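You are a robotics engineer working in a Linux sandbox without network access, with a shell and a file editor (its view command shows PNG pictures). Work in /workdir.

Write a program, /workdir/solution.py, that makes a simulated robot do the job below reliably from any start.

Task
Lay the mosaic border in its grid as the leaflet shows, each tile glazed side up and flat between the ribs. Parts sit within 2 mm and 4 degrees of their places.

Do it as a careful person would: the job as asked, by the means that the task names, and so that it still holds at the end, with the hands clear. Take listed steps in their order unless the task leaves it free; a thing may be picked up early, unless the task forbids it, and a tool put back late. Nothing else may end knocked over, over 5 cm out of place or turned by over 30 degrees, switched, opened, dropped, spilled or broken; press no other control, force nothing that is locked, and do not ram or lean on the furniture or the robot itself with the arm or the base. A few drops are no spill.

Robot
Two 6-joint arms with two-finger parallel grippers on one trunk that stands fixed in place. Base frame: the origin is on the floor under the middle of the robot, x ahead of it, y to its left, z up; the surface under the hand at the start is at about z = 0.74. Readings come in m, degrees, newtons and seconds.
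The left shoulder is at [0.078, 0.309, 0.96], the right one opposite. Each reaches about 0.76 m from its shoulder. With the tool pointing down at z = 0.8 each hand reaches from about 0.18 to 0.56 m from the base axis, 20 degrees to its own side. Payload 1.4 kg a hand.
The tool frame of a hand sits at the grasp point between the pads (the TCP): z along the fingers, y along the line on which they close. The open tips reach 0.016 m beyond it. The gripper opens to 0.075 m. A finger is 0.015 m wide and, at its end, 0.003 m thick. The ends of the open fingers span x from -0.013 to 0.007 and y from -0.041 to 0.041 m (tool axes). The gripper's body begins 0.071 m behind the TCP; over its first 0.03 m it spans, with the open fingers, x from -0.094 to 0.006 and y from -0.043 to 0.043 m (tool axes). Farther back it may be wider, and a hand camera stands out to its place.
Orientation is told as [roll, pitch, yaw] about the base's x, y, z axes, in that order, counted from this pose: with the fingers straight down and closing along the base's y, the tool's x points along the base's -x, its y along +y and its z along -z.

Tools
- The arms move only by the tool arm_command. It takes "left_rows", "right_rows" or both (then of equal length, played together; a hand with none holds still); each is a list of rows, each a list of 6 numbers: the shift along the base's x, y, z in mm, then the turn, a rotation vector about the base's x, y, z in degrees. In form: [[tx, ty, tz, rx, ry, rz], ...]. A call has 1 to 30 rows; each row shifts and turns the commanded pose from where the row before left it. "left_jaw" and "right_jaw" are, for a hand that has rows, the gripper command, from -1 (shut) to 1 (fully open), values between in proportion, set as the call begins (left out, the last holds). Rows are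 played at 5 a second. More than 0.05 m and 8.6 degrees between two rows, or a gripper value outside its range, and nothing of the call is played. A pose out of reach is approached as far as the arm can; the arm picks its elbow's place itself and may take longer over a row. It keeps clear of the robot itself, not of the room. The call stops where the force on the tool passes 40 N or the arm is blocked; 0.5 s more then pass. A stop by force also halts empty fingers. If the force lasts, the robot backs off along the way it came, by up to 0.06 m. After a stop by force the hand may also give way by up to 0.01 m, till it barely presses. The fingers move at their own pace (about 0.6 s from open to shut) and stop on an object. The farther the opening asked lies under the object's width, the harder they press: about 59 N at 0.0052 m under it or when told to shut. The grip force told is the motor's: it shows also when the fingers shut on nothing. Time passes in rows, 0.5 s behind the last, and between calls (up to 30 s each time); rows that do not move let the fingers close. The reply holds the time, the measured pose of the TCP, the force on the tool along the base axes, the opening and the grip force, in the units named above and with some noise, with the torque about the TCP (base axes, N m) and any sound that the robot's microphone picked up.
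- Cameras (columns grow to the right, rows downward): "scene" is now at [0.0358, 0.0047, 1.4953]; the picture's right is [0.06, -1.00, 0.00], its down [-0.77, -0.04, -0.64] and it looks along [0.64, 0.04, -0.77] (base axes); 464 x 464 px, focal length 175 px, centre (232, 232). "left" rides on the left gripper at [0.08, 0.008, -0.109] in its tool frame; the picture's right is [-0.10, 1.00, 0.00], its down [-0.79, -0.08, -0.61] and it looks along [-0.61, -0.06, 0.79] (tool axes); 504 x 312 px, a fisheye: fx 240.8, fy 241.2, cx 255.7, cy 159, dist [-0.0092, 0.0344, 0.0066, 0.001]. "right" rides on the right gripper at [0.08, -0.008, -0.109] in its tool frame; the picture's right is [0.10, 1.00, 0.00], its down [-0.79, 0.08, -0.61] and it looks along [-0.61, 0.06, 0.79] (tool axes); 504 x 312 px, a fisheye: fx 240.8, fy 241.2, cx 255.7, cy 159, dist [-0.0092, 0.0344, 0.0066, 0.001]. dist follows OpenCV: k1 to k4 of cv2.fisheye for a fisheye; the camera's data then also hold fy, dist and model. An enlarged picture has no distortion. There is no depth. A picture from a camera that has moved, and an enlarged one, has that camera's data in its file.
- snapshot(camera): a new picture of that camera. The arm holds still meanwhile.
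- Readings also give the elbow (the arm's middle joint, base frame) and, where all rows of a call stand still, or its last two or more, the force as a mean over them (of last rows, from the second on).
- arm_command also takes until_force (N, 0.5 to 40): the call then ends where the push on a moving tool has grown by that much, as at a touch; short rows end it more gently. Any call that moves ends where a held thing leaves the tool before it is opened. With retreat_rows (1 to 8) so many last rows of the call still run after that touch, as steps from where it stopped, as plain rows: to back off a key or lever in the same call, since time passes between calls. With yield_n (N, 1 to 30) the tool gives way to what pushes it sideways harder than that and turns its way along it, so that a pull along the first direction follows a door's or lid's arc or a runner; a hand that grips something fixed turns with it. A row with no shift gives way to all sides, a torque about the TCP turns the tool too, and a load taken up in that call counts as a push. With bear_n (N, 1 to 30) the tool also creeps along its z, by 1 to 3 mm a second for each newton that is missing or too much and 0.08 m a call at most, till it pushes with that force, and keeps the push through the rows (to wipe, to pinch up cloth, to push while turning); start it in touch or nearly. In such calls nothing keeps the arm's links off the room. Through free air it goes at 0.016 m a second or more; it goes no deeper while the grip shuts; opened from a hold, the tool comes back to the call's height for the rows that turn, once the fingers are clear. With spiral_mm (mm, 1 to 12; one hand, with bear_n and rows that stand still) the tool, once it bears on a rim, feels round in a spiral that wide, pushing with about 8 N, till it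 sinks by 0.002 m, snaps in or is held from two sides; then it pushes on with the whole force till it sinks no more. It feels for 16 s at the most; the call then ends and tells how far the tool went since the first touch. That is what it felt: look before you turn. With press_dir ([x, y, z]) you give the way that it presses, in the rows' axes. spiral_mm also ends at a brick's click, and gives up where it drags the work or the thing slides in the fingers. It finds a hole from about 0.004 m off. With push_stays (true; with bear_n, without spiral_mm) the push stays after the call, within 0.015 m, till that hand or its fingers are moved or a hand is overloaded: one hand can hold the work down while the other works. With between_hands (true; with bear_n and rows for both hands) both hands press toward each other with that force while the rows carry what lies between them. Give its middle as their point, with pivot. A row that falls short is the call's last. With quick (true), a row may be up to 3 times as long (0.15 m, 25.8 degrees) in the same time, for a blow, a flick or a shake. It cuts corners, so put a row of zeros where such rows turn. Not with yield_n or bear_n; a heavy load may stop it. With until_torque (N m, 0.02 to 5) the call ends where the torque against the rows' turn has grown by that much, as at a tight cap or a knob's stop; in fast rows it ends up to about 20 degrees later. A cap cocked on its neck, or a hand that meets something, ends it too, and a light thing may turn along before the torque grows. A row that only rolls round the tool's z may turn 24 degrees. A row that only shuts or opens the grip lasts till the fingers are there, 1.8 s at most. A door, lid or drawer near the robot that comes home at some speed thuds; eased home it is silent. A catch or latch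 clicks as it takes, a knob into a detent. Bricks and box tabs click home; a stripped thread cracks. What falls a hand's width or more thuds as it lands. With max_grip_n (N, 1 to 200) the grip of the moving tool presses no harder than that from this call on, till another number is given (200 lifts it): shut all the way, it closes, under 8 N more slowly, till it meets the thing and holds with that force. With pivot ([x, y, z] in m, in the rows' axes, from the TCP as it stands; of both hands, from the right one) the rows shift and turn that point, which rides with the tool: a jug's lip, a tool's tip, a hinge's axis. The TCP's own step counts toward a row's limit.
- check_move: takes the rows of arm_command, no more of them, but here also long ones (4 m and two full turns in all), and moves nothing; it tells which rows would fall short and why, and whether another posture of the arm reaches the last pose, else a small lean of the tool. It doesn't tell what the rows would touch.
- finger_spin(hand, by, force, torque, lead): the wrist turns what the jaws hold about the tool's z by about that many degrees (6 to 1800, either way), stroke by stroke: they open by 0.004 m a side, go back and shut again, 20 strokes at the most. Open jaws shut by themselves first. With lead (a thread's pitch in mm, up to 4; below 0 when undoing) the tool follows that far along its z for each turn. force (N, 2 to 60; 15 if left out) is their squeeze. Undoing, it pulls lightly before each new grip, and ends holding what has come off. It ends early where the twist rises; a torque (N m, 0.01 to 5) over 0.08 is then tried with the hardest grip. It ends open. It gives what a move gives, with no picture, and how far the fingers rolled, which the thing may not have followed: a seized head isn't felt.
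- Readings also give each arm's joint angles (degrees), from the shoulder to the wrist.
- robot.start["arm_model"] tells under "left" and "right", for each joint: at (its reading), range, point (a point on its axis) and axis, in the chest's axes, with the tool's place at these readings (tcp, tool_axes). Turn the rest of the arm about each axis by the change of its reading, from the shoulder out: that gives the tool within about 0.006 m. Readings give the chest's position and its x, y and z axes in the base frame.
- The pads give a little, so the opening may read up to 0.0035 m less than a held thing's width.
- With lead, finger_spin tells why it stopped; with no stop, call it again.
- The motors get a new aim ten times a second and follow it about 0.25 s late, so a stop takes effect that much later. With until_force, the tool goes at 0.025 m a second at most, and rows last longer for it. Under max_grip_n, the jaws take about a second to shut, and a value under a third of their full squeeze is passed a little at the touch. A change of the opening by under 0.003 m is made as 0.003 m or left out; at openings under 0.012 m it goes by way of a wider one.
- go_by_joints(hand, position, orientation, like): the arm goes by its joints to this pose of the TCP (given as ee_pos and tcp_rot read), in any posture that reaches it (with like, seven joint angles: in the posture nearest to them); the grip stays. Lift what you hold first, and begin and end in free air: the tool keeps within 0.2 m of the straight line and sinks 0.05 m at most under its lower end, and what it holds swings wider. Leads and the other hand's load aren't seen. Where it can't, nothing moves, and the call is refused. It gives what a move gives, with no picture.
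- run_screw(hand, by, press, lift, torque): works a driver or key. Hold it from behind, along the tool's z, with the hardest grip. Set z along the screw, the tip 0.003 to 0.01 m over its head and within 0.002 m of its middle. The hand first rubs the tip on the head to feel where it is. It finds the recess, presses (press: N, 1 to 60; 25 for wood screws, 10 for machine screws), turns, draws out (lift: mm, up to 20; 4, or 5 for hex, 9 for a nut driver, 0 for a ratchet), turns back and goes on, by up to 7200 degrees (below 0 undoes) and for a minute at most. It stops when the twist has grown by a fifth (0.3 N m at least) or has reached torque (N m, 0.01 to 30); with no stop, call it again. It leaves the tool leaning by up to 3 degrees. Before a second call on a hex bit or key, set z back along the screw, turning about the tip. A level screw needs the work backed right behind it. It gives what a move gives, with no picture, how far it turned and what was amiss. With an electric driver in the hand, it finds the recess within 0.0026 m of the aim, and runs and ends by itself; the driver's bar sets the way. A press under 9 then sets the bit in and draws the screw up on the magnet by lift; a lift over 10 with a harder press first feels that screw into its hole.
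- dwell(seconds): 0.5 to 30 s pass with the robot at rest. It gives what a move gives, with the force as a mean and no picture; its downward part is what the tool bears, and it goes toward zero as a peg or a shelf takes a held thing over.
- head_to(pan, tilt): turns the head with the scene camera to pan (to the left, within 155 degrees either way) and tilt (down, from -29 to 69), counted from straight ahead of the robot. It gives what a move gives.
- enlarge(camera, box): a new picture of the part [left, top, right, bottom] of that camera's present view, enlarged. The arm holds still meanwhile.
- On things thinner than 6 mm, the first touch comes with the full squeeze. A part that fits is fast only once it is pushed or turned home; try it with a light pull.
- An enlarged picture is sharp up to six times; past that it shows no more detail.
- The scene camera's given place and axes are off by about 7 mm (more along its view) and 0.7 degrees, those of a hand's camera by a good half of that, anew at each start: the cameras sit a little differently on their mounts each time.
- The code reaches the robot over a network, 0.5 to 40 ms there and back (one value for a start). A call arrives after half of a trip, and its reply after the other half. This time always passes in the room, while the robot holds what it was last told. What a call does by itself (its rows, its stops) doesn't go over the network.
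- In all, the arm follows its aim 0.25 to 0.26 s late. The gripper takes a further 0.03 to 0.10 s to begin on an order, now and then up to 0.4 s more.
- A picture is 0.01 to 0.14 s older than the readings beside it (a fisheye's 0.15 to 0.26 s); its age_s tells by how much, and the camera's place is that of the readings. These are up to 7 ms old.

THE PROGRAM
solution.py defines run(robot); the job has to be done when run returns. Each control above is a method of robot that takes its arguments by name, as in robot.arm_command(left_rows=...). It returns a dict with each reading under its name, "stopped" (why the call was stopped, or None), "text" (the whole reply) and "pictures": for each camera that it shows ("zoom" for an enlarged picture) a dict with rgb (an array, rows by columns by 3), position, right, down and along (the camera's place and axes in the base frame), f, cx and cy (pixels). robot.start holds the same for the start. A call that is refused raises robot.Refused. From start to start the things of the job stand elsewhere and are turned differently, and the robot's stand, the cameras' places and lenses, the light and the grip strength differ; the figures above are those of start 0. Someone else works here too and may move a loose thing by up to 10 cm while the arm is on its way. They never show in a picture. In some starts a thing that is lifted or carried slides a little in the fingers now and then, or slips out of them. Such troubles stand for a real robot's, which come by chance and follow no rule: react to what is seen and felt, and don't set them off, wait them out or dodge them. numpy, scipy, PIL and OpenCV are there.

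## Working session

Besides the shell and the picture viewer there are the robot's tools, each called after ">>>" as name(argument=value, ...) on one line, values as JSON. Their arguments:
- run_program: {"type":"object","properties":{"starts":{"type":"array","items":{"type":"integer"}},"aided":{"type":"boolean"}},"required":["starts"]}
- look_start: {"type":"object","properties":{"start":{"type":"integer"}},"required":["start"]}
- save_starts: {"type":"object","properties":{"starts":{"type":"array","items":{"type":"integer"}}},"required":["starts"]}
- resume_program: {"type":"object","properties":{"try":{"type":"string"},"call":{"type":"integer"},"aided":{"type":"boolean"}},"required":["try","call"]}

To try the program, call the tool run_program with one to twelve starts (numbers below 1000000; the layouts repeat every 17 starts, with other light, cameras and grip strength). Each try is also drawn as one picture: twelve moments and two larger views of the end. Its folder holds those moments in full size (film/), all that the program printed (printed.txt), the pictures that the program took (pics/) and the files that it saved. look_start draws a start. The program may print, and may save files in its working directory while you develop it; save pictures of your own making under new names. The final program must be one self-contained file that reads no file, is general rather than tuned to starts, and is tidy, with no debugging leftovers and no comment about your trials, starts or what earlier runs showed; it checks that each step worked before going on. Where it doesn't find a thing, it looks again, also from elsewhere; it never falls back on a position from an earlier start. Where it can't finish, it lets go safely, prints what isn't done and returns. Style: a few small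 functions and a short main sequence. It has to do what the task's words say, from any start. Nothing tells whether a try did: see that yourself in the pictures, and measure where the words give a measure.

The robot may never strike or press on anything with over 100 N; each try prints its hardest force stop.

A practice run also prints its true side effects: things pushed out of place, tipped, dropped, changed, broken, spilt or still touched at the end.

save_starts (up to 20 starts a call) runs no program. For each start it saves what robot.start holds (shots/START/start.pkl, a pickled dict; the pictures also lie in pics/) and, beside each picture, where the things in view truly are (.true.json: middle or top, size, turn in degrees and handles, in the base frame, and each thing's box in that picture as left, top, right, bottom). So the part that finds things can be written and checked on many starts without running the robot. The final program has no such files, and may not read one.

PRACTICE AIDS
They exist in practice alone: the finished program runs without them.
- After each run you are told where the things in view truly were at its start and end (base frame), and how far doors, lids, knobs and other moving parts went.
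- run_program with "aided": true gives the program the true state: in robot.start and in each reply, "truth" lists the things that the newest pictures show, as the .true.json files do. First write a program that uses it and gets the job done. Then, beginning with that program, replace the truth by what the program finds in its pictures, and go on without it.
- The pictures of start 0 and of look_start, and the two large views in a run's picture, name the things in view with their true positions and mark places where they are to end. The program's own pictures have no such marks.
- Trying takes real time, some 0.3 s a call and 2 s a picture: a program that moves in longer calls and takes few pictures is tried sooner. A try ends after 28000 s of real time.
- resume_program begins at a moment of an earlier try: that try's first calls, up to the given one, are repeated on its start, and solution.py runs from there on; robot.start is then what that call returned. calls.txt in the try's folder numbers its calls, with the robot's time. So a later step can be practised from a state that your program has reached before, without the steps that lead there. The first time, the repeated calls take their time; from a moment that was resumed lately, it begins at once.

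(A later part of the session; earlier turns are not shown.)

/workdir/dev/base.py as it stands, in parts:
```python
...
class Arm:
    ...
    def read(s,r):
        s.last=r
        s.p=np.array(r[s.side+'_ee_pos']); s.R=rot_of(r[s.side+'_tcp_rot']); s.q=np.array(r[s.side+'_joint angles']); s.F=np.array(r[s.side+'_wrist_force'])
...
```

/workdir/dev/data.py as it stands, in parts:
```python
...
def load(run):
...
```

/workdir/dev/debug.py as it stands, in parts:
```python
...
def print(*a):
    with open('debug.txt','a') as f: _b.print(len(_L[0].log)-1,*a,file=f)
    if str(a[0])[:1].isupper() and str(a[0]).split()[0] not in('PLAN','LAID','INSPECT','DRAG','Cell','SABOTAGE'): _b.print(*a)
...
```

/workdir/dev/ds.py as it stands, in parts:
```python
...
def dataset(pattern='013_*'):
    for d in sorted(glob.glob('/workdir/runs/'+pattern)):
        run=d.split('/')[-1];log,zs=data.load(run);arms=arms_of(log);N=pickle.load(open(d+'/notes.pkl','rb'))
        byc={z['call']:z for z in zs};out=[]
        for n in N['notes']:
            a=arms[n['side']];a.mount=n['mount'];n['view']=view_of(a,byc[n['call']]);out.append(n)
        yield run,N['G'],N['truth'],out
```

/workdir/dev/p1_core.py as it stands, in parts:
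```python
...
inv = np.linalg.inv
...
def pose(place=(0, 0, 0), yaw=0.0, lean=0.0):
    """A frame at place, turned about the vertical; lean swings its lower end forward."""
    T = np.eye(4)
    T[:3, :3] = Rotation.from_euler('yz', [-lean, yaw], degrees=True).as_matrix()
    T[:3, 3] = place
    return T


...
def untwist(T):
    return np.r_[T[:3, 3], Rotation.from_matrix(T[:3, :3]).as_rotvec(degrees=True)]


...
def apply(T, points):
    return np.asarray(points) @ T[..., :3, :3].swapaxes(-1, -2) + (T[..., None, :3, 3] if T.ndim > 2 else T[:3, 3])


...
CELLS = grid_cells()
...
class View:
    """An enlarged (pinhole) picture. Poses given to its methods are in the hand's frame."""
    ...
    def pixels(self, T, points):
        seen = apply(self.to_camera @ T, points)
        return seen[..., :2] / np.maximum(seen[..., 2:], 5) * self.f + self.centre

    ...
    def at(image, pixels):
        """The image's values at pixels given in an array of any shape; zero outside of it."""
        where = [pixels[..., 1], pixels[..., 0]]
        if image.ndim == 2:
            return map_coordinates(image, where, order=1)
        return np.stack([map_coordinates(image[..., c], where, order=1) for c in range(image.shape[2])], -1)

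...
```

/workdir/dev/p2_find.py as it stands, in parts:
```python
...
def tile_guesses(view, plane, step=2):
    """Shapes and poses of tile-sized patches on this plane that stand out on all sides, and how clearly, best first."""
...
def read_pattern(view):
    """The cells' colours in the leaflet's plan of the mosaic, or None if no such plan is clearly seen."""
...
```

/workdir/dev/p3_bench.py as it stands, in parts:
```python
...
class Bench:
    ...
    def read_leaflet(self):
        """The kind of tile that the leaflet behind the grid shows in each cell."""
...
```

```bash
cd /workdir; cat dev/p5_act.py dev/debug.py dev/logger.py dev/mk.sh
```

```text
# ---------------------------------------------------------------- handling tiles
# A tile is struck off the loose ones while it is handled, so that a step
# which fails leaves it missing, to be looked for afresh.

RELEASE = pose((0, 0, 11))  # the fingertips stay above the laid tiles


def pick(bench, hold):
    """Grip a tile; unless it is a stray, with the fingertips resting beside it, which fixes its height in the hand."""
    arm, tile, above = hold.arm, hold.tile, pose((0, 0, 0 if hold.tile.stray else 3))
    bench.loose.remove(tile)

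    def find(expected, spread):
        view = arm.look(expected[:3, 3], 22)
        place, share = view.locate(tile.edges, expected, spread, bench.boxes(arm.where()))
        DEBUG and print('   tile', untwist(inv(expected) @ place), round(share, 2), 'tips', round(inv(place)[2, 3] + 5, 1), glaze(view.colours(place, patch(tile.size))))
        if share < 0.33:
            raise Trouble('a tile is not where it was')
        return place

    def measure():
        place = find(inv(arm.where()) @ tile.pose, (3, 3, 2, 0.4, 0.4, 3))
        tile.pose = arm.where() @ place if tile.stray else level(arm.where() @ place, tile.pose[2, 3])
        return place @ above @ hold.grip

    bench.travel(arm, moved(tile.pose @ hold.grip, 33 * UP))
    arm.jaws(hold.width + 2 * hold.play)
    arm.steer(tile.pose @ above @ hold.grip, measure, (3, hold.play / 2.5, 1.2 if tile.stray else 2, 1.5, 1.5, 1.5), 20)
    if not tile.stray:
        arm.touch_down()
        tile.pose = level(tile.pose, arm.where()[2, 3] + 5)
    arm.jaws(0)
    DEBUG and print('   width', round(arm.opening, 1), 'height', round(arm.where()[2, 3] - bench.mat[2, 3], 1))
    if abs(arm.opening + 1 - hold.width) > 2.5:
        raise Trouble('the fingers missed a tile')
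    along = apply(hold.grip @ inv(arm.where()), tile.pose[:3, 3]) * abs(pose(yaw=heading(hold.grip))[:3, 0]).round()
    bench.held, tile.pose = tile, inv(hold.grip) @ pose(along)
    if not tile.stray:
        tile.pose = find(inv(arm.where()) @ level(arm.where() @ tile.pose, arm.where()[2, 3] + 5), (2, 2, 0.02, 0.05, 0.05, 1))


def put_down(bench, arm, place):
    """Set the held tile on the table by touch, and let go."""
    tile = bench.held
    bench.travel(arm, moved(place @ inv(tile.pose), 9 * UP), rest=2)
    arm.touch_down()
    DEBUG and print('   table', round(arm.where()[2, 3] - bench.mat[2, 3], 1))
    arm.jaws(arm.opening + 12)
    bench.loose.append(Tile(tile.kind, level(arm.where() @ tile.pose)))
    bench.held = None


def set_in(bench, arm, cell):
    """Bring the held tile square over its cell, guided by the ribs, and let go of it just above them."""
    tile, shifts = bench.held, [np.zeros(6)]
    goal = bench.seat(cell) @ RELEASE @ pose(yaw=90 * round(heading(tile.pose) / 90))

    def measure():
        view = arm.look(tile.pose[:3, 3] + (-8, 0, 0), 30)
        now, share = view.locate(tile.edges, tile.pose, (2, 2, 2, 2, 2, 2))
        slid = abs(view.pixels(now, corners(tile.size)) - view.pixels(tile.pose, corners(tile.size))).mean(0).max()
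        DEBUG and print('   held', untwist(inv(tile.pose) @ now), round(share, 2), round(slid / view.scale(now, [(0, 0, 0)]), 2))
        if share < 0.35 or slid > 0.9 * view.scale(now, [(0, 0, 0)]):
            raise Trouble('the tile slid in the fingers')
        shifts.append(untwist(inv(tile.pose) @ view.fit(now, tile.edges, tile.pose, (2, 2, 0.02, 0.05, 0.05, 1))[0]))
        held = tile.pose @ twist(np.mean(shifts, 0))
        return inv(bench.sight(arm, view, screens=[(held, tile.size)])) @ goal @ inv(held)

    bench.travel(arm, moved(goal @ inv(tile.pose), 18 * UP))
    arm.steer(goal @ inv(tile.pose), measure, (0.5, 0.5, 0.8, 1, 1, 0.6), 10)
    arm.jaws(arm.opening + 5)
    bench.loose.append(Tile(tile.kind, bench.seat(cell)))
    bench.held = None


def drag(bench, top, step):
    """Press the shut fingertips on a tile's top and slide it by a step."""
    way = bench.reach(top, 0, range(5, FETCHING_LEAN + 1, 5), (0, 25, 50))
    if way is None:
        raise Trouble('a tile is out of reach')
    arm, target = way
    bench.travel(arm, moved(target, 25 * UP))
    arm.jaws(0)
    arm.go(moved(target, 7 * UP), speed=6, rest=2)
    arm.touch_down()
    arm.shift(step, speed=max(1.5, np.linalg.norm(step) / 10), rest=2)
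    DEBUG and print('DRAG', step, gap(target, arm.where())[:3])


def lie(bench, tile, cell):
    """The shift and turn of a tile from its seat in the cell, measured against the ribs."""
    arm, view = bench.look_at(bench.seat(cell)[:3, 3], 40)
    if arm is None:
        raise Trouble('a cell is out of reach')
    hand = bench.sight(arm, view)
    seat, (pitch, roll) = inv(hand) @ bench.seat(cell), np.degrees(RIB_HEIGHT / tile.size[:2])
    on_ribs = [seat @ twist((2 * x, 2 * y, RIB_HEIGHT / 2, roll * y, -pitch * x, 0)) for x, y in ((1, 0), (-1, 0), (0, 1), (0, -1))]
    ribs = inv(hand) @ bench.grid, PLATE_SIZE * (1, 1, 0.6)
    place, share = view.locate(tile.edges, seat, (3, 3, 2, 5, 5, 3), bench.boxes(hand) + [ribs], on_ribs)
    DEBUG and print('LAID', cell, untwist(inv(seat) @ place), round(share, 2), TRUTH(bench.seat(cell)))
    if share < 0.35:
        raise Trouble('a tile is not in its cell')
    return untwist(inv(seat) @ place)


def ease_in(bench, tile, cell):
    """Count a tile as laid if it lies flat in its cell; while it rests on a rib, slide it toward its low side."""
    bench.loose.remove(tile)
    for attempt in range(4):
        miss = lie(bench, tile, cell)
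        if (abs(miss) < (2.3, 1.6, 3.8, 3, 2.8, 2)).all():
            bench.laid[cell] = tile
            return
        off = np.array([miss[0] + 0.5 * miss[2] - 0.3 * miss[4], miss[1] + 0.15 * miss[3], 0])
        step = -bench.grid[:3, :3] @ (off + (3 + attempt) * unit(off))
        drag(bench, apply(bench.seat(cell), miss[:3] + 5 * UP), step)
    raise Trouble('a tile does not go into its cell')


def let_go(bench):
    """Leave the working hand empty: a tile that it still holds goes on the table."""
    arm = bench.out[0]
    if bench.held and arm.opening > 15:
        place = next(table_places(bench, arm, inv(bench.held.pose)), None)
        if place is None:
            raise Trouble('there is no room on the table')
        put_down(bench, arm, place)
    elif arm.opening < 65:
        bench.held = None
        arm.jaws(arm.opening + 8)


# ---------------------------------------------------------------- the job

def advance(bench, cell, kind):
    """Do the next thing that this cell needs."""
    tiles = sorted((tile for tile in bench.loose if tile.kind == kind), key=lambda tile: apart(tile.pose, bench.seat(cell)))
    askew = (heading(inv(bench.grid) @ tiles[0].pose) + 10) % (90 if kind[0] == 'square' else 180) > 20
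    if apart(tiles[0].pose, bench.seat(cell)) < 9 and not askew:
        return ease_in(bench, tiles[0], cell)
    strays = [tile for tile in bench.loose if tile.stray]
    for tile in [] if strays else tiles:
        if hold := direct(bench, tile, cell):
            DEBUG and print('PLAN', cell, kind, 'direct', hold.arm.side, untwist(tile.pose @ hold.grip))
            pick(bench, hold)
            return set_in(bench, hold.arm, cell)
    for tile in strays or tiles:
        if plan := by_way_of_table(bench, tile, None if strays else cell):
            DEBUG and print('PLAN', cell, kind, 'table', plan[0].arm.side, untwist(tile.pose @ plan[0].grip), untwist(plan[0].grip)[2])
            pick(bench, plan[0])
            return put_down(bench, plan[0].arm, plan[1])
    tile = (strays or tiles)[0]
    step = way_out(bench, tile)
    bench.loose.remove(tile)
    if step is not None:
        drag(bench, apply(tile.pose, 5 * UP), step)
    raise Trouble('a tile could not be gripped where it lay')


def lay(bench, cell, kinds):
    """Get a tile of the right kind into the cell, looking afresh after every mishap. Tells whether it is in."""
    upset = False
    for _ in range(20):
        try:
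            if upset:
                let_go(bench)
                if bench.grid_moved:
                    bench.follow_grid()
            if upset or not any(tile.kind == kinds[cell] for tile in bench.loose):
                bench.search(kinds)
            upset = False
            if not any(tile.kind == kinds[cell] for tile in bench.loose):
                return False
            advance(bench, cell, kinds[cell])
            if cell in bench.laid:
                return True
        except Trouble as trouble:
            print(f'Cell {cell + 1}: {trouble}')
            upset = True
    return False


def run(robot):
    bench = Bench(robot)
    try:
        for arm in bench.arms:
            bench.calibrate(arm)
        kinds = bench.read_leaflet()
        DEBUG and print('LEAFLET', ''.join(c[0] if c != 'black' else 'k' for _, c in kinds) == 'yrgbrykggbrykry')
        bench.survey()
        DEBUG and print('TILES', len(bench.loose), bench.missing(kinds))
        bench.search(kinds)
        for cell in range(len(CELLS)):
            if not lay(bench, cell, kinds):
                print('Not done:', cell)
                break
    except Trouble as trouble:
        print('Not done:', trouble)
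    for arm in bench.out[:]:
        bench.park(arm)
DEBUG=1
import builtins as _b
np.set_printoptions(precision=2,suppress=True,linewidth=200)
def print(*a):
    with open('debug.txt','a') as f: _b.print(len(_L[0].log)-1,*a,file=f)
    if str(a[0])[:1].isupper() and str(a[0]).split()[0] not in('PLAN','LAID','INSPECT','DRAG','Cell','SABOTAGE'): _b.print(*a)
def TRUTH(seat):
    tr=[q for q in _L[0].log[-1][2].get('truth',[]) if 'tile' in q['name']]
    if not tr: return ''
    q=min(tr,key=lambda q:np.linalg.norm(np.multiply(q['centre'],1000)-seat[:3,3]))
    return 'truth',q['centre'],q['yaw'],q['tilt']
import pickle as _pk
class Logged:
    def __init__(s,robot):
        s._r=robot; s.start=robot.start; s.Refused=robot.Refused; s.log=[('start',{},s._strip(robot.start))]
    def _strip(s,r):
        o={k:v for k,v in r.items() if k!='pictures'}
        o['pictures']={c:{k:v for k,v in p.items() if k!='rgb'} for c,p in r.get('pictures',{}).items()}
        return o
    def __getattr__(s,n):
        f=getattr(s._r,n)
        def g(**k):
            try: r=f(**k)
            except s.Refused as e:
                s.log.append((n,k,{'refused':str(e)})); raise
            s.log.append((n,k,s._strip(r))); return r
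        return g
    def save(s): _pk.dump(s.log,open('log.pkl','wb'));_pk.dump(_fits,open('fits.pkl','wb'))
_run=run;_fits=[];_fit=View.fit;_L=[]
def _logged_fit(self,T,model,prior,spread,screens=(),**k):
    r=_fit(self,T,model,prior,spread,screens,**k)
    rows,spot,normal=self.edges(r[0],model,screens)
    _fits.append(dict(call=len(_L[0].log)-1,T=r[0],start=T,prior=prior,spread=spread,screens=list(screens),share=r[1],spot=spot.astype(np.float32),name=model.__name__,size=getattr(getattr(model,'__self__',None),'size',None),to_camera=self.to_camera))
    return r
View.fit=_logged_fit
def run(robot):
    L=Logged(robot);_L.append(L)
    try: _run(L)
    finally: L.save()
cd /workdir/dev && cat p1_core.py p2_find.py p3_bench.py p4_plan.py p5_act.py debug.py $1 logger.py > ../solution.py && python3 -c "import ast;ast.parse(open('/workdir/solution.py').read())"
```

```bash
cd /workdir/dev; cat t17.py; echo ------; cat ds.py; echo -----; cat t24.py; echo ----; cat h.py; echo; cat t18.py; ls -la t24.py t23.py p*.py
```

```text
from ds import *
import time;cv2.setNumThreads(1)
exec(open('p2_find.py').read())
COL={(589,304):'R',(589,222):'G',(505,304):'G',(505,222):'B',(421,304):'R',(421,222):'Y',(587,100):'B',(587,0):'K',(587,-100):'R',(589,-222):'Y',(589,-304):'G',(505,-222):'Y',(505,-304):'K',(421,-222):'R',(421,-304):'Y'}
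out=[];leaf=[]
for run,G,tr,ns in dataset(sys.argv[1] if len(sys.argv)>1 else '013_*'):
    T=[(t['name'].split()[0],pose(np.multiply(t['centre'],1000),t['yaw']+90)) for t in tr if 'tile' in t['name']]
    col=[min(COL.items(),key=lambda kv:np.linalg.norm(np.subtract(kv[0],apply(inv(G),P[:3,3])[:2]+(463.4,0))))[1] for s,P in T]
    print(run);seen={};false=[];wb={}
    for n in ns:
        if n['tag']=='grid' and n['side'] not in wb:
            v=n['view'];px=v.pixels(inv(n['H'])@G,np.array([c[:3,3]*(1,1,0) for s,c in CELLS]));wb[n['side']]=np.median(v.at(v.rgb,px)[v.at(v.free,px)>0],0)
    for n in ns:
        v,H=n['view'],n['H']
        if n['tag']=='search':
            for g in grid_guesses(v,inv(H)@pose((400,0,759))):
                g2,share=g,0;print('  grid',untwist(inv(G)@H@g).round(1))
                0 and print('  grid',untwist(inv(G)@H@g).round(1),untwist(inv(G)@H@g2).round(1),round(share,2))
        if n['tag']=='leaflet':
            r=read_leaflet(v);print('  leaflet',[round(float(x[0]),3) for x in r]);leaf+=[(run,x[1]) for x in r[:1]]
        if n['tag']=='survey':
            t0=time.time()
            for shape,P,score in tile_guesses(v,inv(H)@pose((H[0,3],H[1,3],754))):
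                size=SIZES[shape];P2,share=v.locate(lambda eye:box_edges(size,eye),P,[4,4,1.5,.3,.3,6])
                W=H@P2;i=np.argmin([np.linalg.norm(W[:3,3]-t[1][:3,3]) for t in T]);d=untwist(inv(T[i][1])@W)
                if np.linalg.norm(d[:2])<12 and shape==T[i][0]:
                    dy=(heading(W)-heading(T[i][1])+45)%90-45
                    rgb=np.median(v.at(v.rgb,v.pixels(P2,patch(size))),0)
                    ring=np.array([(np.cos(a),np.sin(a),0) for a in np.linspace(0,6.28,60)])*(size/2+16)-(0,0,5)
                    px=v.pixels(P2,ring);ring=v.at(v.rgb,px)[v.at(v.free,px)>0]
                    out.append(dict(wb=wb[n['side']],run=run,col=col[i],rgb=rgb,ring=ring,score=score,share=share,d=d,dy=dy,i=i,sight=unit(apply(inv(P2),v.eye)),all=v.rgb[v.free>0][::50]))
                    seen.setdefault(i,[]).append(share)
                else: false.append((shape,apply(inv(G),W[:3,3])[:2].round().tolist(),round(float(score),2),round(float(share),2)))
    print('  found',len(seen),'worst best share %.2f'%min(max(s) for s in seen.values()),'n false',len(false),sorted(false,key=lambda f:-f[3])[:4],'t',round(time.time()-t0,1))
pickle.dump((out,leaf),open('cols.pkl','wb'))
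print('score',np.percentile([o['score'] for o in out],[0,5,50]),'share',np.percentile([o['share'] for o in out],[0,5,50]),'err',np.percentile(np.abs([np.r_[o['d'][:3],o['dy']] for o in out]),[50,95,100],axis=0))
------
from h import *
import glob
def dataset(pattern='013_*'):
    for d in sorted(glob.glob('/workdir/runs/'+pattern)):
        run=d.split('/')[-1];log,zs=data.load(run);arms=arms_of(log);N=pickle.load(open(d+'/notes.pkl','rb'))
        byc={z['call']:z for z in zs};out=[]
        for n in N['notes']:
            a=arms[n['side']];a.mount=n['mount'];n['view']=view_of(a,byc[n['call']]);out.append(n)
        yield run,N['G'],N['truth'],out
-----
from h import *
log,zs=data.load('016_start2');a=arms_of(log)['left']
print(a.limits.T)
for q2 in (0,5,10,14,18,22,26,30,35,40,45,50):
    q=np.array([0,45,q2,45,90,0.]);T,J=a.chain(q);w=apply(T,apply(inv(a.rest),a.points[3]));print(q2,round(np.linalg.norm((w-a.points[1])[[0,2]]),1),end=' | ')
----
import sys,pickle,numpy as np,cv2,json
sys.path.insert(0,'/workdir/dev')
import data
exec(open('/workdir/dev/p1_core.py').read())
np.set_printoptions(precision=2,suppress=True,linewidth=200)
class Fake:
    def __init__(s,log):
        s.start=dict(log[0][2]); s.start['pictures']={c:dict(p,rgb=np.zeros((312,504,3))) for c,p in s.start['pictures'].items()}
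def arms_of(log):
    r=Fake(log); return {s:Arm(r,s) for s in('left','right')}
def view_of(arm,z):
    arm.note(z['read']); p=dict(z['pic'],rgb=data.rgb(z['pic']))
    fingers = [(hull + (0, arm.opening / 2, 0)) * (1, side, 1) for hull in (FINGER, KNUCKLE) for side in (-1, 1)]
    return View(p,arm.mount,fingers+[BODY])
def tile(ims,cols,name='/workdir/pics/m.png',scale=1):
    ims=[cv2.resize(np.asarray(i,np.uint8),None,fx=scale,fy=scale,interpolation=cv2.INTER_AREA) for i in ims]
    while len(ims)%cols: ims.append(ims[0]*0)
    cv2.imwrite(name,np.vstack([np.hstack(ims[i:i+cols]) for i in range(0,len(ims),cols)])[...,::-1])

from ds import *
exec(open('p2_find.py').read())
ims=[]
for run,G,tr,ns in dataset('013_start[2589]'):
    for n in ns:
        v,H=n['view'],n['H']
        pass
        if run[-1]!='2' and n['tag']=='survey' and H[0,3]>400:
            im=v.rgb.copy().astype(np.uint8)
            for shape,P,score in tile_guesses(v,inv(H)@pose((H[0,3],H[1,3],754))):
                pass
                q=v.pixels(P,corners(SIZES[shape]*(1,1,0))[[0,2,6,4]]).round().astype(np.int32)
                cv2.polylines(im,[q],True,(0,255,255));cv2.putText(im,'%d'%(100*score),tuple(q.mean(0).astype(int).tolist()),0,.6,(255,255,255),2)
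            ims.append(im[:330])
tile(ims,4,scale=.75)
-rw-r--r-- 1 agent agent 25749 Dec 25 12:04 p1_core.py
-rw-r--r-- 1 agent agent  4543 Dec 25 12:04 p2_find.py
-rw-r--r-- 1 agent agent 10362 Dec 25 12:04 p3_bench.py
-rw-r--r-- 1 agent agent  3455 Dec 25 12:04 p4_plan.py
-rw-r--r-- 1 agent agent  9239 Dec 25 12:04 p5_act.py
-rw-r--r-- 1 agent agent  2015 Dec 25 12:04 t23.py
-rw-r--r-- 1 agent agent   295 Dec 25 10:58 t24.py
```

```bash
cd /workdir/dev; diff old/p2_find.py p2_find.py; ls ../runs | tail -30
```

```text
4a5
> VIVID=0.3
20c21
<     """Shapes and poses of tile-sized patches on this plane that stand out on all sides, best first."""
---
>     """Shapes and poses of tile-sized patches on this plane that stand out on all sides, and how clearly, best first."""
21a23,24
>     tone = np.log(tone + 1)
>     coloured = cv2.blur(tone[..., :2].max(2) - tone[..., 2], (7, 7)) > VIVID
34,36c37,39
<             rise = weigh(np.log(tone + 1), outer / outer.sum() - inner / inner.sum())
<             # Every glaze is darker in blue light than what it lies on.
<             contrasts.append(rise[..., 2] + 3 * rise.std(2) * np.clip(20 * rise[..., 2] + 1, 0, 1))
---
>             rise = weigh(tone, outer / outer.sum() - inner / inner.sum())
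>             # A glaze is vivid, or else darker than what lies round it.
>             contrasts.append((abs(rise[..., 2]) + 3 * rise.std(2)) * np.where(coloured | (rise.mean(2) > 0), 1, -1))
38c41
<     best = np.max(scores, 0) * (weigh(shown, np.linalg.norm(offsets, axis=2) < 36) > (np.linalg.norm(offsets, axis=2) < 36).sum() - 1)
---
>     best = np.max(scores, 0) * (cv2.distanceTransform(shown.astype(np.uint8), cv2.DIST_L2, 5) * step > 36)
003_start0
004_start0
005_start1
005_start4
006_start0
006_start6
007_start0
008_start0
008_start6
009_start0
009_start6
010_start0
011_start0
011_start6
012_start0
012_start6
013_start2
013_start3
013_start5
013_start7
013_start8
013_start9
016_start2
016_start6
017_start1
017_start11
017_start14
017_start16
017_start4
017_start6
```

```bash
cd /workdir/dev; python3 - <<'E'
s=open('t17.py').read()
s=s.replace("r=read_leaflet(v);print('  leaflet',[round(float(x[0]),3) for x in r]);leaf+=[(run,x[1]) for x in r[:1]]","print('  leaflet',read_pattern(v))")
s=s.replace("        if n['tag']=='search':","        if 0:")
open('t17.py','w').write(s)
E
time python3 t17.py 2>&1 | cut -c1-330
```

```text
013_start2
  leaflet ['yellow', 'red', 'green', 'brown', 'red', 'yellow', 'black', 'green', 'green', 'brown', 'red', 'yellow', 'black', 'red', 'yellow']
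  leaflet ['yellow', 'red', 'green', 'brown', 'red', 'yellow', 'black', 'green', 'green', 'brown', 'red', 'yellow', 'black', 'red', 'yellow']
  found 14 worst best share 0.70 n false 49 [('square', [34.0, 47.0], 0.45, 0.67), ('narrow', [126.0, -87.0], 0.37, 0.59), ('narrow', [40.0, 290.0], 0.35, 0.53), ('narrow', [36.0, -41.0], 0.48, 0.53)] t 2.1
013_start3
  leaflet ['yellow', 'red', 'green', 'brown', 'red', 'yellow', 'black', 'green', 'green', 'brown', 'red', 'yellow', 'black', 'red', 'yellow']
  leaflet ['yellow', 'red', 'green', 'brown', 'red', 'yellow', 'black', 'green', 'green', 'brown', 'red', 'yellow', 'black', 'red', 'yellow']
  found 14 worst best share 0.58 n false 9 [('narrow', [111.0, -221.0], 0.56, 0.75), ('narrow', [132.0, -212.0], 0.32, 0.59), ('narrow', [56.0, 282.0], 0.34, 0.56), ('narrow', [53.0, -306.0], 0.31, 0.55)] t 1.2
013_start5
  leaflet ['yellow', 'red', 'green', 'brown', 'red', 'yellow', 'black', 'green', 'green', 'brown', 'red', 'yellow', 'black', 'red', 'yellow']
  leaflet ['yellow', 'red', 'green', 'brown', 'red', 'yellow', 'black', 'green', 'green', 'brown', 'red', 'yellow', 'black', 'red', 'yellow']
  found 14 worst best share 0.47 n false 6 [('narrow', [27.0, 304.0], 0.29, 0.65), ('narrow', [124.0, 86.0], 0.29, 0.57), ('narrow', [54.0, -305.0], 0.27, 0.53), ('narrow', [-42.0, 206.0], 0.55, 0.24)] t 1.7
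013_start7
  leaflet ['yellow', 'red', 'green', 'brown', 'red', 'yellow', 'black', 'green', 'green', 'brown', 'red', 'yellow', 'black', 'red', 'yellow']
  leaflet ['yellow', 'red', 'green', 'brown', 'red', 'yellow', 'black', 'green', 'green', 'brown', 'red', 'yellow', 'black', 'red', 'yellow']
  found 15 worst best share 0.57 n false 2 [('narrow', [130.0, -103.0], 0.28, 0.1), ('narrow', [-26.0, 206.0], 0.55, 0.09)] t 1.9
013_start8
  leaflet ['yellow', 'red', 'green', 'brown', 'red', 'yellow', 'black', 'green', 'green', 'brown', 'red', 'yellow', 'black', 'red', 'yellow']
  leaflet ['yellow', 'red', 'green', 'brown', 'red', 'yellow', 'black', 'green', 'green', 'brown', 'red', 'yellow', 'black', 'red', 'yellow']
  found 13 worst best share 0.61 n false 9 [('narrow', [131.0, -287.0], 0.31, 0.62), ('narrow', [111.0, -222.0], 0.49, 0.59), ('narrow', [125.0, 89.0], 0.31, 0.57), ('narrow', [54.0, -305.0], 0.3, 0.46)] t 1.1
013_start9
  leaflet ['yellow', 'red', 'green', 'brown', 'red', 'yellow', 'black', 'green', 'green', 'brown', 'red', 'yellow', 'black', 'red', 'yellow']
  leaflet ['yellow', 'red', 'green', 'brown', 'red', 'yellow', 'black', 'green', 'green', 'brown', 'red', 'yellow', 'black', 'red', 'yellow']
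  found 14 worst best share 0.49 n false 8 [('narrow', [28.0, 305.0], 0.31, 0.71), ('narrow', [136.0, -215.0], 0.41, 0.55), ('narrow', [138.0, -98.0], 0.41, 0.54), ('narrow', [54.0, -305.0], 0.29, 0.44)] t 1.7
score [0.28 0.43 0.78] share [0.08 0.56 0.81] err [[ 1.16  1.22  0.36  0.34]
 [ 3.41  3.04  1.18  0.73]
 [10.97  5.2   1.7  31.28]]
real	1m20.197s
user	1m20.037s
sys	0m0.336s
```

```bash
cd /workdir/dev; cat > t25.py <<'E'
from ds import *
import time;cv2.setNumThreads(1)
exec(open(sys.argv[1]).read())
for run,G,tr,ns in dataset('013_*'):
    T=[(t['name'].split()[0],pose(np.multiply(t['centre'],1000),t['yaw']+90)) for t in tr if 'tile' in t['name']]
    seen={};false=[];wb={};wrong=[]
    for n in ns:
        if n['tag']=='grid' and n['side'] not in wb:
            v=n['view'];px=v.pixels(inv(n['H'])@G,np.array([c[:3,3]*(1,1,0) for s,c in CELLS]));wb[n['side']]=np.median(v.at(v.rgb,px)[v.at(v.free,px)>0],0)
    for n in ns:
        v,H=n['view'],n['H']
        if n['tag']=='survey':
            v.rgb=(v.rgb*90/wb[n['side']]).astype(np.float32);v.tone=np.sqrt(cv2.GaussianBlur(v.rgb,(0,0),.8)+8)
            for shape,P,score in tile_guesses(v,inv(H)@pose((H[0,3],H[1,3],754))):
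                W=H@P;i=np.argmin([np.linalg.norm(W[:3,3]-t[1][:3,3]) for t in T]);d=untwist(inv(T[i][1])@W)
                if np.linalg.norm(d[:2])<12 and shape==T[i][0]: seen.setdefault(i,[]).append(score)
                elif np.linalg.norm(d[:2])<25: wrong.append((i,T[i][0],shape,apply(inv(G),W[:3,3])[:2].round().tolist(),round(float(score),2)))
                else: false.append((shape,apply(inv(G),W[:3,3])[:2].round().tolist(),round(float(score),2)))
    print(run,'found',len(seen),'worst best score %.2f'%min(max(s) for s in seen.values()),'n false',len(false),sorted(false,key=lambda f:-f[2])[:3])
    print('    wrong',[w+(round(float(max(seen.get(w[0],[0]))),2),) for w in wrong])
E
(python3 t25.py old/p2_find.py > /tmp/a.txt 2>&1 & python3 t25.py p2_find.py > /tmp/b.txt 2>&1; wait); cut -c1-400 /tmp/a.txt; echo; cut -c1-400 /tmp/b.txt
```

```text
013_start2 found 14 worst best score 0.56 n false 0 []
    wrong [(np.int64(8), 'square', 'narrow', [26.0, 301.0], 0.35, 0.0), (np.int64(13), 'square', 'narrow', [122.0, 291.0], 0.32, 0.91), (np.int64(8), 'square', 'narrow', [54.0, 307.0], 0.42, 0.0), (np.int64(4), 'square', 'narrow', [127.0, -87.0], 0.39, 0.95)]
013_start3 found 14 worst best score 0.46 n false 0 []
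    wrong [(np.int64(14), 'square', 'square', [138.0, -222.0], 0.42, 1.15), (np.int64(6), 'square', 'narrow', [55.0, -308.0], 0.31, 0.0)]
013_start5 found 14 worst best score 0.54 n false 2 [('square', [-40.0, 253.0], 0.32), ('narrow', [154.0, 234.0], 0.28)]
    wrong [(np.int64(8), 'square', 'narrow', [24.0, 303.0], 0.3, 0.81), (np.int64(9), 'square', 'narrow', [124.0, 86.0], 0.3, 0.79), (np.int64(4), 'square', 'narrow', [133.0, -102.0], 0.45, 0.68), (np.int64(6), 'square', 'narrow', [55.0, -306.0], 0.28, 0.0)]
013_start7 found 15 worst best score 0.45 n false 0 []
    wrong []
013_start8 found 13 worst best score 0.51 n false 0 []
    wrong [(np.int64(9), 'square', 'narrow', [114.0, 103.0], 0.29, 0.76), (np.int64(9), 'square', 'narrow', [125.0, 86.0], 0.32, 0.76), (np.int64(2), 'square', 'narrow', [132.0, -286.0], 0.31, 0.0), (np.int64(6), 'square', 'narrow', [56.0, -306.0], 0.29, 0.0)]
013_start9 found 15 worst best score 0.36 n false 1 [('narrow', [-65.0, -227.0], 0.27)]
    wrong [(np.int64(8), 'square', 'narrow', [26.0, 306.0], 0.31, 0.64), (np.int64(4), 'square', 'narrow', [125.0, -87.0], 0.37, 0.76)]

013_start2 found 14 worst best score 0.56 n false 6 [('narrow', [147.0, -204.0], 0.58), ('narrow', [147.0, -240.0], 0.55), ('square', [75.0, -222.0], 0.32)]
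    wrong [(np.int64(13), 'square', 'square', [144.0, 295.0], 0.49, 0.91), (np.int64(8), 'square', 'narrow', [38.0, 291.0], 0.37, 0.0), (np.int64(8), 'square', 'narrow', [54.0, 307.0], 0.42, 0.0), (np.int64(4), 'square', 'narrow', [143.0, -99.0], 0.39, 0.95)]
013_start3 found 14 worst best score 0.46 n false 2 [('narrow', [152.0, -232.0], 0.53), ('narrow', [80.0, -228.0], 0.3)]
    wrong [(np.int64(8), 'square', 'narrow', [57.0, 282.0], 0.33, 0.7), (np.int64(14), 'square', 'narrow', [130.0, -210.0], 0.31, 1.15), (np.int64(6), 'square', 'narrow', [53.0, -306.0], 0.31, 0.0), (np.int64(14), 'square', 'square', [140.0, -220.0], 0.66, 1.15), (np.int64(14), 'square', 'narrow', [110.0, -222.0], 0.56, 1.15)]
013_start5 found 14 worst best score 0.54 n false 3 [('narrow', [149.0, -118.0], 0.49), ('square', [-40.0, 253.0], 0.32), ('narrow', [154.0, 234.0], 0.28)]
    wrong [(np.int64(13), 'square', 'narrow', [136.0, 287.0], 0.46, 0.83), (np.int64(8), 'square', 'narrow', [24.0, 303.0], 0.3, 0.81), (np.int64(11), 'square', 'narrow', [-29.0, 207.0], 0.57, 1.32), (np.int64(9), 'square', 'narrow', [124.0, 86.0], 0.3, 0.79), (np.int64(6), 'square', 'narrow', [55.0, -306.0], 0.28, 0.0)]
013_start7 found 15 worst best score 0.45 n false 0 []
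    wrong [(np.int64(11), 'square', 'narrow', [-27.0, 204.0], 0.54, 1.33), (np.int64(4), 'square', 'narrow', [132.0, -102.0], 0.28, 0.77)]
013_start8 found 13 worst best score 0.51 n false 3 [('narrow', [-48.0, 249.0], 0.52), ('narrow', [-5.0, -226.0], 0.28), ('square', [75.0, -220.0], 0.27)]
    wrong [(np.int64(13), 'square', 'narrow', [136.0, 288.0], 0.41, 0.78), (np.int64(9), 'square', 'narrow', [127.0, 86.0], 0.31, 0.76), (np.int64(4), 'square', 'narrow', [136.0, -100.0], 0.44, 0.77), (np.int64(2), 'square', 'narrow', [132.0, -286.0], 0.31, 0.0), (np.int64(6), 'square', 'narrow', [54.0, -306.0], 0.29, 0.0), (np.int64(14), 'square', 'square', [141.0, -222.0], 0.62, 1.0), (np.int64(
013_start9 found 14 worst best score 0.44 n false 3 [('square', [186.0, -233.0], 0.45), ('narrow', [-26.0, 198.0], 0.28), ('narrow', [-65.0, -227.0], 0.27)]
    wrong [(np.int64(13), 'square', 'narrow', [146.0, 292.0], 0.51, 0.47), (np.int64(8), 'square', 'narrow', [26.0, 306.0], 0.31, 0.47), (np.int64(4), 'square', 'narrow', [139.0, -99.0], 0.4, 0.76), (np.int64(14), 'square', 'square', [156.0, -233.0], 0.57, 0.65), (np.int64(14), 'square', 'narrow', [134.0, -211.0], 0.41, 0.65), (np.int64(6), 'square', 'narrow', [54.0, -306.0], 0.28, 0.0), (np.int64
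```

```bash
cd /workdir/dev; cat data.py; ls old; ls ../runs/017_start16 ../runs/017_start16/pics | head -30; grep -n "tile_guesses" -B8 -A12 old/p3*.py
```

```text
import pickle,glob,json,numpy as np,cv2
from PIL import Image
def load(run):
    log=pickle.load(open(f'/workdir/runs/{run}/log.pkl','rb'))
    zf=sorted(glob.glob(f'/workdir/runs/{run}/pics/*_zoom.png'),key=lambda f:int(f.split('/')[-1].split('_')[0]))
    out=[];last=log[0][2];k=0
    for i,(n,kw,r) in enumerate(log):
        if 'left_ee_pos' in r: last=r
        if n=='enlarge' and 'pictures' in r:
            p=dict(r['pictures']['zoom']); p['file']=zf[k]; k+=1
            out.append(dict(pic=p,side=kw['camera'],read=last,call=i,reply=r))
    return log,out
def rgb(p): return np.asarray(Image.open(p['file']).convert('RGB'))
p1_core.py
p2_find.py
p3_bench.py
p4_plan.py
p5_act.py
../runs/017_start16:
calls.txt
debug.txt
film
film.png
fits.pkl
log.pkl
pics
printed.txt
solution.py

../runs/017_start16/pics:
000_left.json
000_left.png
000_right.json
000_right.png
000_scene.json
000_scene.png
005_zoom.json
005_zoom.png
007_zoom.json
007_zoom.png
011_zoom.json
011_zoom.png
013_zoom.json
013_zoom.png
016_zoom.json
016_zoom.png
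018_zoom.json
018_zoom.png
111-        raise Trouble('the leaflet could not be read')
112-
113-    def scan(self, spot, yaw=0):
114-        """Look at a spot on the mat's plane and note the loose tiles round it."""
115-        arm, view = self.look_at(apply(self.mat, (*spot, MAT_TOP)), yaw=yaw)
116-        if arm is None:
117-            return
118-        hand = arm.where()
119:        for shape, guess, clarity in tile_guesses(view, inv(hand) @ self.mat @ pose((*spot, MAT_TOP + 5))):
120-            tile = Tile(shape, None, hand @ guess, clarity)
121-            rivals = [other for other in self.loose if apart(other.pose, tile.pose) < 30]
122-            if apply(inv(self.mat), tile.pose[:3, 3])[0] > 200 or any(other.clarity > clarity for other in rivals) or \
123-                    any(apart(self.grid @ CELLS[cell][1], tile.pose) < 18 for cell in self.laid):
124-                continue
125-            place, share = view.locate(tile.edges, guess, (4, 4, 1.5, 0.3, 0.3, 6))
126-            colour = glaze(view.at(view.rgb, view.pixels(place, patch(tile.size))))
127-            DEBUG and print('   scan', shape, colour, untwist(hand @ place)[[0, 1, 2, 5]], round(clarity, 2), round(share, 2))
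128-            if share > 0.42:
129-                self.loose = [other for other in self.loose if other not in rivals]
130-                self.loose.append(Tile(shape, colour, pose((hand @ place)[:3, 3], heading(hand @ place)), clarity))
131-
```

```bash
cd /workdir/dev; cat > replay.py <<'E'
"""replay a run's own solution on its log, recording the views given to tile_guesses"""
import sys,os,pickle,numpy as np,cv2
cv2.setNumThreads(1)
sys.path.insert(0,'/workdir/dev');import data
class Done(BaseException): pass
class Replay:
    class Refused(Exception): pass
    def __init__(s,run,upto=10**9):
        s.log,zs=data.load(run);s.z={z['call']:z for z in zs};s.i=0;s.upto=upto
        s.start=dict(s.log[0][2]); s.start['pictures']={c:dict(p,rgb=np.zeros((312,504,3))) for c,p in s.start['pictures'].items()}
    def __getattr__(s,n):
        def g(**k):
            s.i+=1
            if s.i>=min(len(s.log),s.upto): raise Done
            name,kw,r=s.log[s.i]
            assert name==n,(s.i,name,n)
            r=dict(r)
            if n=='enlarge': r['pictures']={'zoom':dict(s.z[s.i]['pic'],rgb=data.rgb(s.z[s.i]['pic']))}
            return r
        return g
if __name__=='__main__':
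    for run in sys.argv[1:]:
        os.makedirs('/tmp/rp'+run,exist_ok=True);os.chdir('/tmp/rp'+run)
        lines=[l for l in open(f'/workdir/runs/{run}/debug.txt') if ' scan ' in l]
        upto=int(lines[-1].split()[0])+1
        ns={};exec(open(f'/workdir/runs/{run}/solution.py').read(),ns)
        R=Replay(run,upto);rec=[];tg=ns['tile_guesses']
        def spy(view,plane,step=2):
            f=sys._getframe(1);b=f.f_locals['self']
            tr=next((l[2]['truth'] for l in R.log[R.i::-1] if l[2].get('truth')),None)
            rec.append(dict(call=R.i,view={k:v for k,v in view.__dict__.items() if k!='tone'},plane=plane,hand=f.f_locals['hand'],grid=b.grid,truth=R.log[R.i][2].get('truth'),start=R.log[0][2]['truth'],laid=len(b.laid)))
            return tg(view,plane,step)
        ns['tile_guesses']=spy
        try: ns['_run'].__call__(ns['_L'].append(ns['Logged'](R)) or ns['_L'][0])
        except Done: pass
        pickle.dump(rec,open(f'/tmp/scans_{run}.pkl','wb'));print(run,len(rec),upto,flush=True)
E
(timeout 560 python3 replay.py 016_start2 017_start1 017_start4 017_start16 > /tmp/a.txt 2>&1 & timeout 560 python3 replay.py 016_start6 017_start6 017_start11 017_start14 > /tmp/b.txt 2>&1; wait); tail /tmp/a.txt /tmp/b.txt
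```

```text
==> /tmp/a.txt <==
TROUBLE 14 a pose is out of the right arm's reach (485, array([ 588.7 , -239.61,  768.14,   -3.93,   -4.02,  -87.11]))
016_start2 17 488
LEAFLET True
TILES 15
TROUBLE 12 a tile is not where it was (392, array([290.09,  -4.12, 785.25,   0.02,  -5.  ,   0.45]))
017_start1 9 396
LEAFLET True
TILES 15
TROUBLE 13 a tile is not where it was (446, array([573.1 ,  22.47, 767.65,   0.26, -34.75,   0.63]))
017_start4 9 449

==> /tmp/b.txt <==
017_start6 9 432
LEAFLET True
TILES 15
TROUBLE 4 a tile is not where it was (149, array([583.45,  36.38, 774.53,  -9.54, -23.76, -42.53]))
TROUBLE 4 the tile slid in the fingers (162, array([491.16,  95.24, 783.33,   0.22, -14.61,   0.27]))
017_start11 9 498
LEAFLET True
TILES 15
TROUBLE 9 a tile is not where it was (319, array([572.29, 185.91, 772.85,  -0.66, -19.84,  -4.02]))
017_start14 9 322
```

```bash
cd /workdir/dev; ls /tmp/scans_*; grep -n " scan \|TROUBLE" ../runs/017_start16/debug.txt | tail -30 | cut -c1-160; python3 - <<'E'
import pickle
r=pickle.load(open('/tmp/scans_017_start1.pkl','rb'))
print([(x['call'],x['laid'],len(x['truth'] or [])) for x in r]);print(r[0]['truth'][:3]);print(len(r[0]['start']))
E
```

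```text
/tmp/scans_016_start2.pkl
/tmp/scans_016_start6.pkl
/tmp/scans_017_start1.pkl
/tmp/scans_017_start11.pkl
/tmp/scans_017_start14.pkl
/tmp/scans_017_start4.pkl
/tmp/scans_017_start6.pkl
193:1025 TROUBLE 3 a tile was not found (1026, array([ 255.37, -396.22,  891.28,    0.37,    0.52,   34.52]))
194:1033    scan narrow yellow [ 383.14 -267.95  753.98  151.18] 0.28 0.1
195:1039    scan narrow black [ 389.6  -289.    754.1    44.48] 0.28 0.03
196:1117    scan narrow yellow [ 379.14 -284.13  753.97   31.2 ] 0.28 0.09
197:1127    scan narrow yellow [ 414.45 -276.83  753.87    2.57] 1.57 0.37
198:1127    scan narrow black [ 387.41 -287.99  754.02   44.03] 0.29 0.11
199:1135    scan narrow yellow [ 494.16 -216.98  754.78   23.1 ] 0.37 0.09
200:1190    scan narrow green [570.87 270.57 753.56  96.58] 0.76 0.74
201:1202    scan narrow red [578.6  389.25 754.19   2.69] 0.36 0.33
202:1202 TROUBLE 3 a tile was not found (1203, array([532.09, 500.03, 861.88, -10.66, -34.19, -33.46]))
203:1214    scan square green [491.97 276.82 754.38   2.36] 0.85 0.31
204:1279    scan narrow yellow [ 383.19 -267.86  754.    150.63] 0.29 0.06
205:1298    scan narrow red [579.38 375.95 756.25   1.6 ] 0.35 0.37
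206:1334    scan narrow black [579.07  34.44 754.06   3.77] 0.56 0.7
207:1337    scan square green [489.65  92.84 753.5    0.74] 0.48 0.44
208:1363    scan narrow yellow [ 415.22 -274.92  753.78    3.05] 1.59 0.32
209:1369    scan narrow yellow [ 496.75 -219.97  754.63   30.65] 0.35 0.08
210:1379 TROUBLE 3 a tile was not found (1380, array([ 255.4 , -398.15,  886.36,    0.49,    0.63,   34.53]))
211:1387    scan narrow yellow [ 383.31 -267.65  754.01  151.8 ] 0.29 0.08
212:1471    scan narrow yellow [ 379.98 -284.79  753.99   31.8 ] 0.27 0.1
213:1481    scan narrow yellow [ 415.35 -276.35  753.93    2.36] 1.57 0.35
214:1481    scan narrow black [ 387.24 -288.18  754.04   43.07] 0.3 0.1
215:1489    scan narrow yellow [ 495.5  -215.43  755.02   29.14] 0.36 0.06
216:1556    scan narrow red [575.93 388.35 754.11   3.14] 0.36 0.25
217:1556 TROUBLE 3 a tile was not found (1557, array([529.33, 501.16, 866.83, -10.36, -34.28, -33.01]))
218:1568    scan square green [491.66 278.06 754.     3.8 ] 0.84 0.47
219:1633    scan narrow yellow [ 381.98 -269.99  753.9   151.09] 0.29 0.06
220:1723    scan narrow yellow [ 497.15 -222.79  753.98  169.62] 0.41 0.15
221:1733    scan narrow yellow [ 379.63 -286.81  753.96   30.82] 0.27 0.1
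222:1733 TROUBLE 3 a tile was not found (1734, array([ 251.72, -393.69,  891.37,    0.56,    1.04,   34.48]))
[(35, 0, 16), (37, 0, 16), (39, 0, 16), (41, 0, 16), (44, 0, 16), (46, 0, 16), (48, 0, 16), (50, 0, 16), (395, 12, 16)]
[{'name': 'mosaic grid', 'centre': [0.46, -0.02, 0.756], 'size': [0.332, 0.13, 0.015], 'yaw': -90.0, 'tilt': 0, 'foot_top_z': [0.749, 0.763]}, {'name': 'square mosaic tile', 'centre': [0.505, -0.242, 0.754], 'size': [0.048, 0.048, 0.01], 'yaw': -89.0, 'tilt': 0, 'foot_top_z': [0.749, 0.759]}, {'name': 'narrow mosaic tile', 'centre': [0.439, 0.266, 0.754], 'size': [0.022, 0.048, 0.01], 'yaw': -165.0, 'tilt': 0, 'foot_top_z': [0.749, 0.759]}]
16
```

```bash
cd /workdir/dev; sed -i 's/upto=int(lines\[-1\].split()\[0\])+1/upto=int(os.environ.get("UPTO",int(lines[-1].split()[0])+1))/' replay.py; grep -n "TROUBLE" ../runs/017_start16/debug.txt | head -5 | cut -c1-150; (UPTO=420 nohup python3 replay.py 017_start16 > /tmp/c.txt 2>&1 &) 
cat > t26.py <<'E'
from h import *
import glob;cv2.setNumThreads(1)
exec(open(sys.argv[1]).read())
def mkview(d):
    v=View.__new__(View);v.__dict__.update(d);v.tone=np.sqrt(cv2.GaussianBlur(v.rgb,(0,0),.8)+8);return v
if __name__=='__main__':
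  for f in sorted(glob.glob('/tmp/scans_*')):
    rec=pickle.load(open(f,'rb'))[:8];G=rec[0]['grid']
    tr=rec[0]['start'];g=[t for t in tr if 'grid' in t['name']][0]
    off=apply(G,(-3.4,0,0))-np.multiply(g['centre'],1000);off[2]=0
    seen={};false=[];wrong=[]
    for r in rec:
        T=[(t['name'].split()[0],np.multiply(t['centre'],1000)+off) for t in (r['truth'] or tr) if 'tile' in t['name']]
        for shape,P,score in tile_guesses(mkview(r['view']),r['plane']):
            W=r['hand']@P;d=[np.linalg.norm((W[:3,3]-t[1])[:2]) for t in T];i=int(np.argmin(d));rel=apply(inv(G),W[:3,3])[:2].round().tolist()
            if rel[0]>200: continue
            key=tuple(np.round(T[i][1][:2]/8))
            if d[i]<10 and shape==T[i][0]: seen.setdefault(key,[]).append(score)
            elif d[i]<34: wrong.append((key,round(float(score),2)))
            else: false.append((shape[0],rel,round(float(score),2)))
    print(f[11:-4],'found',len(seen),'worst %.2f'%min(max(s) for s in seen.values()),'false',len(false),sorted(false,key=lambda f:-f[2])[:3],'| ghosts',len(wrong),'worst ratio %.2f'%max([0]+[w[1]/max(seen.get(w[0],[.01])) for w in wrong]))
E
python3 t26.py old/p2_find.py; echo; python3 t26.py p2_find.py
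```

```text
86:103 TROUBLE 2 the left arm stopped: stopped in row 7 (left hand): the held thing left the tool; the commanded pose is now the measured one (104, ar
115:133 TROUBLE 3 a tile is not where it was (134, array([486.63, 280.61, 772.49,  -6.6 ,  -8.61, -72.62]))
152:317 TROUBLE 3 a tile was not found (318, array([ 253.51, -392.31,  894.31,    0.06,    0.72,   34.34]))
165:494 TROUBLE 3 a tile was not found (495, array([532.89, 501.84, 863.68, -10.79, -33.72, -33.47]))
176:671 TROUBLE 3 a tile was not found (672, array([ 250.4 , -393.63,  891.11,    0.49,    0.55,   34.82]))
016_start2 found 15 worst 0.59 false 0 [] | ghosts 9 worst ratio 0.50
016_start6 found 4 worst 0.41 false 2 [('n', [54.0, -306.0], 0.3), ('n', [-26.0, -322.0], 0.3)] | ghosts 25 worst ratio 155.00
017_start1 found 15 worst 0.44 false 0 [] | ghosts 6 worst ratio 0.50
017_start11 found 15 worst 0.49 false 0 [] | ghosts 6 worst ratio 0.55
017_start14 found 15 worst 0.34 false 0 [] | ghosts 9 worst ratio 0.92
017_start4 found 15 worst 0.42 false 0 [] | ghosts 7 worst ratio 1.08
017_start6 found 2 worst 0.37 false 0 [] | ghosts 27 worst ratio 151.00

016_start2 found 15 worst 0.59 false 1 [('s', [76.0, -224.0], 0.28)] | ghosts 10 worst ratio 0.50
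016_start6 found 4 worst 0.41 false 3 [('n', [-24.0, -316.0], 0.35), ('n', [-58.0, 250.0], 0.29), ('n', [56.0, -306.0], 0.27)] | ghosts 26 worst ratio 155.00
017_start1 found 15 worst 0.44 false 0 [] | ghosts 12 worst ratio 0.58
017_start11 found 15 worst 0.49 false 1 [('n', [-8.0, -218.0], 0.27)] | ghosts 13 worst ratio 0.61
017_start14 found 15 worst 0.50 false 3 [('n', [80.0, 230.0], 0.31), ('n', [60.0, -264.0], 0.3), ('n', [106.0, -250.0], 0.28)] | ghosts 14 worst ratio 0.85
017_start4 found 15 worst 0.42 false 0 [] | ghosts 10 worst ratio 1.08
017_start6 found 3 worst 0.37 false 4 [('n', [146.0, -92.0], 0.54), ('n', [144.0, -84.0], 0.52), ('n', [-20.0, -308.0], 0.32)] | ghosts 27 worst ratio 151.00
```

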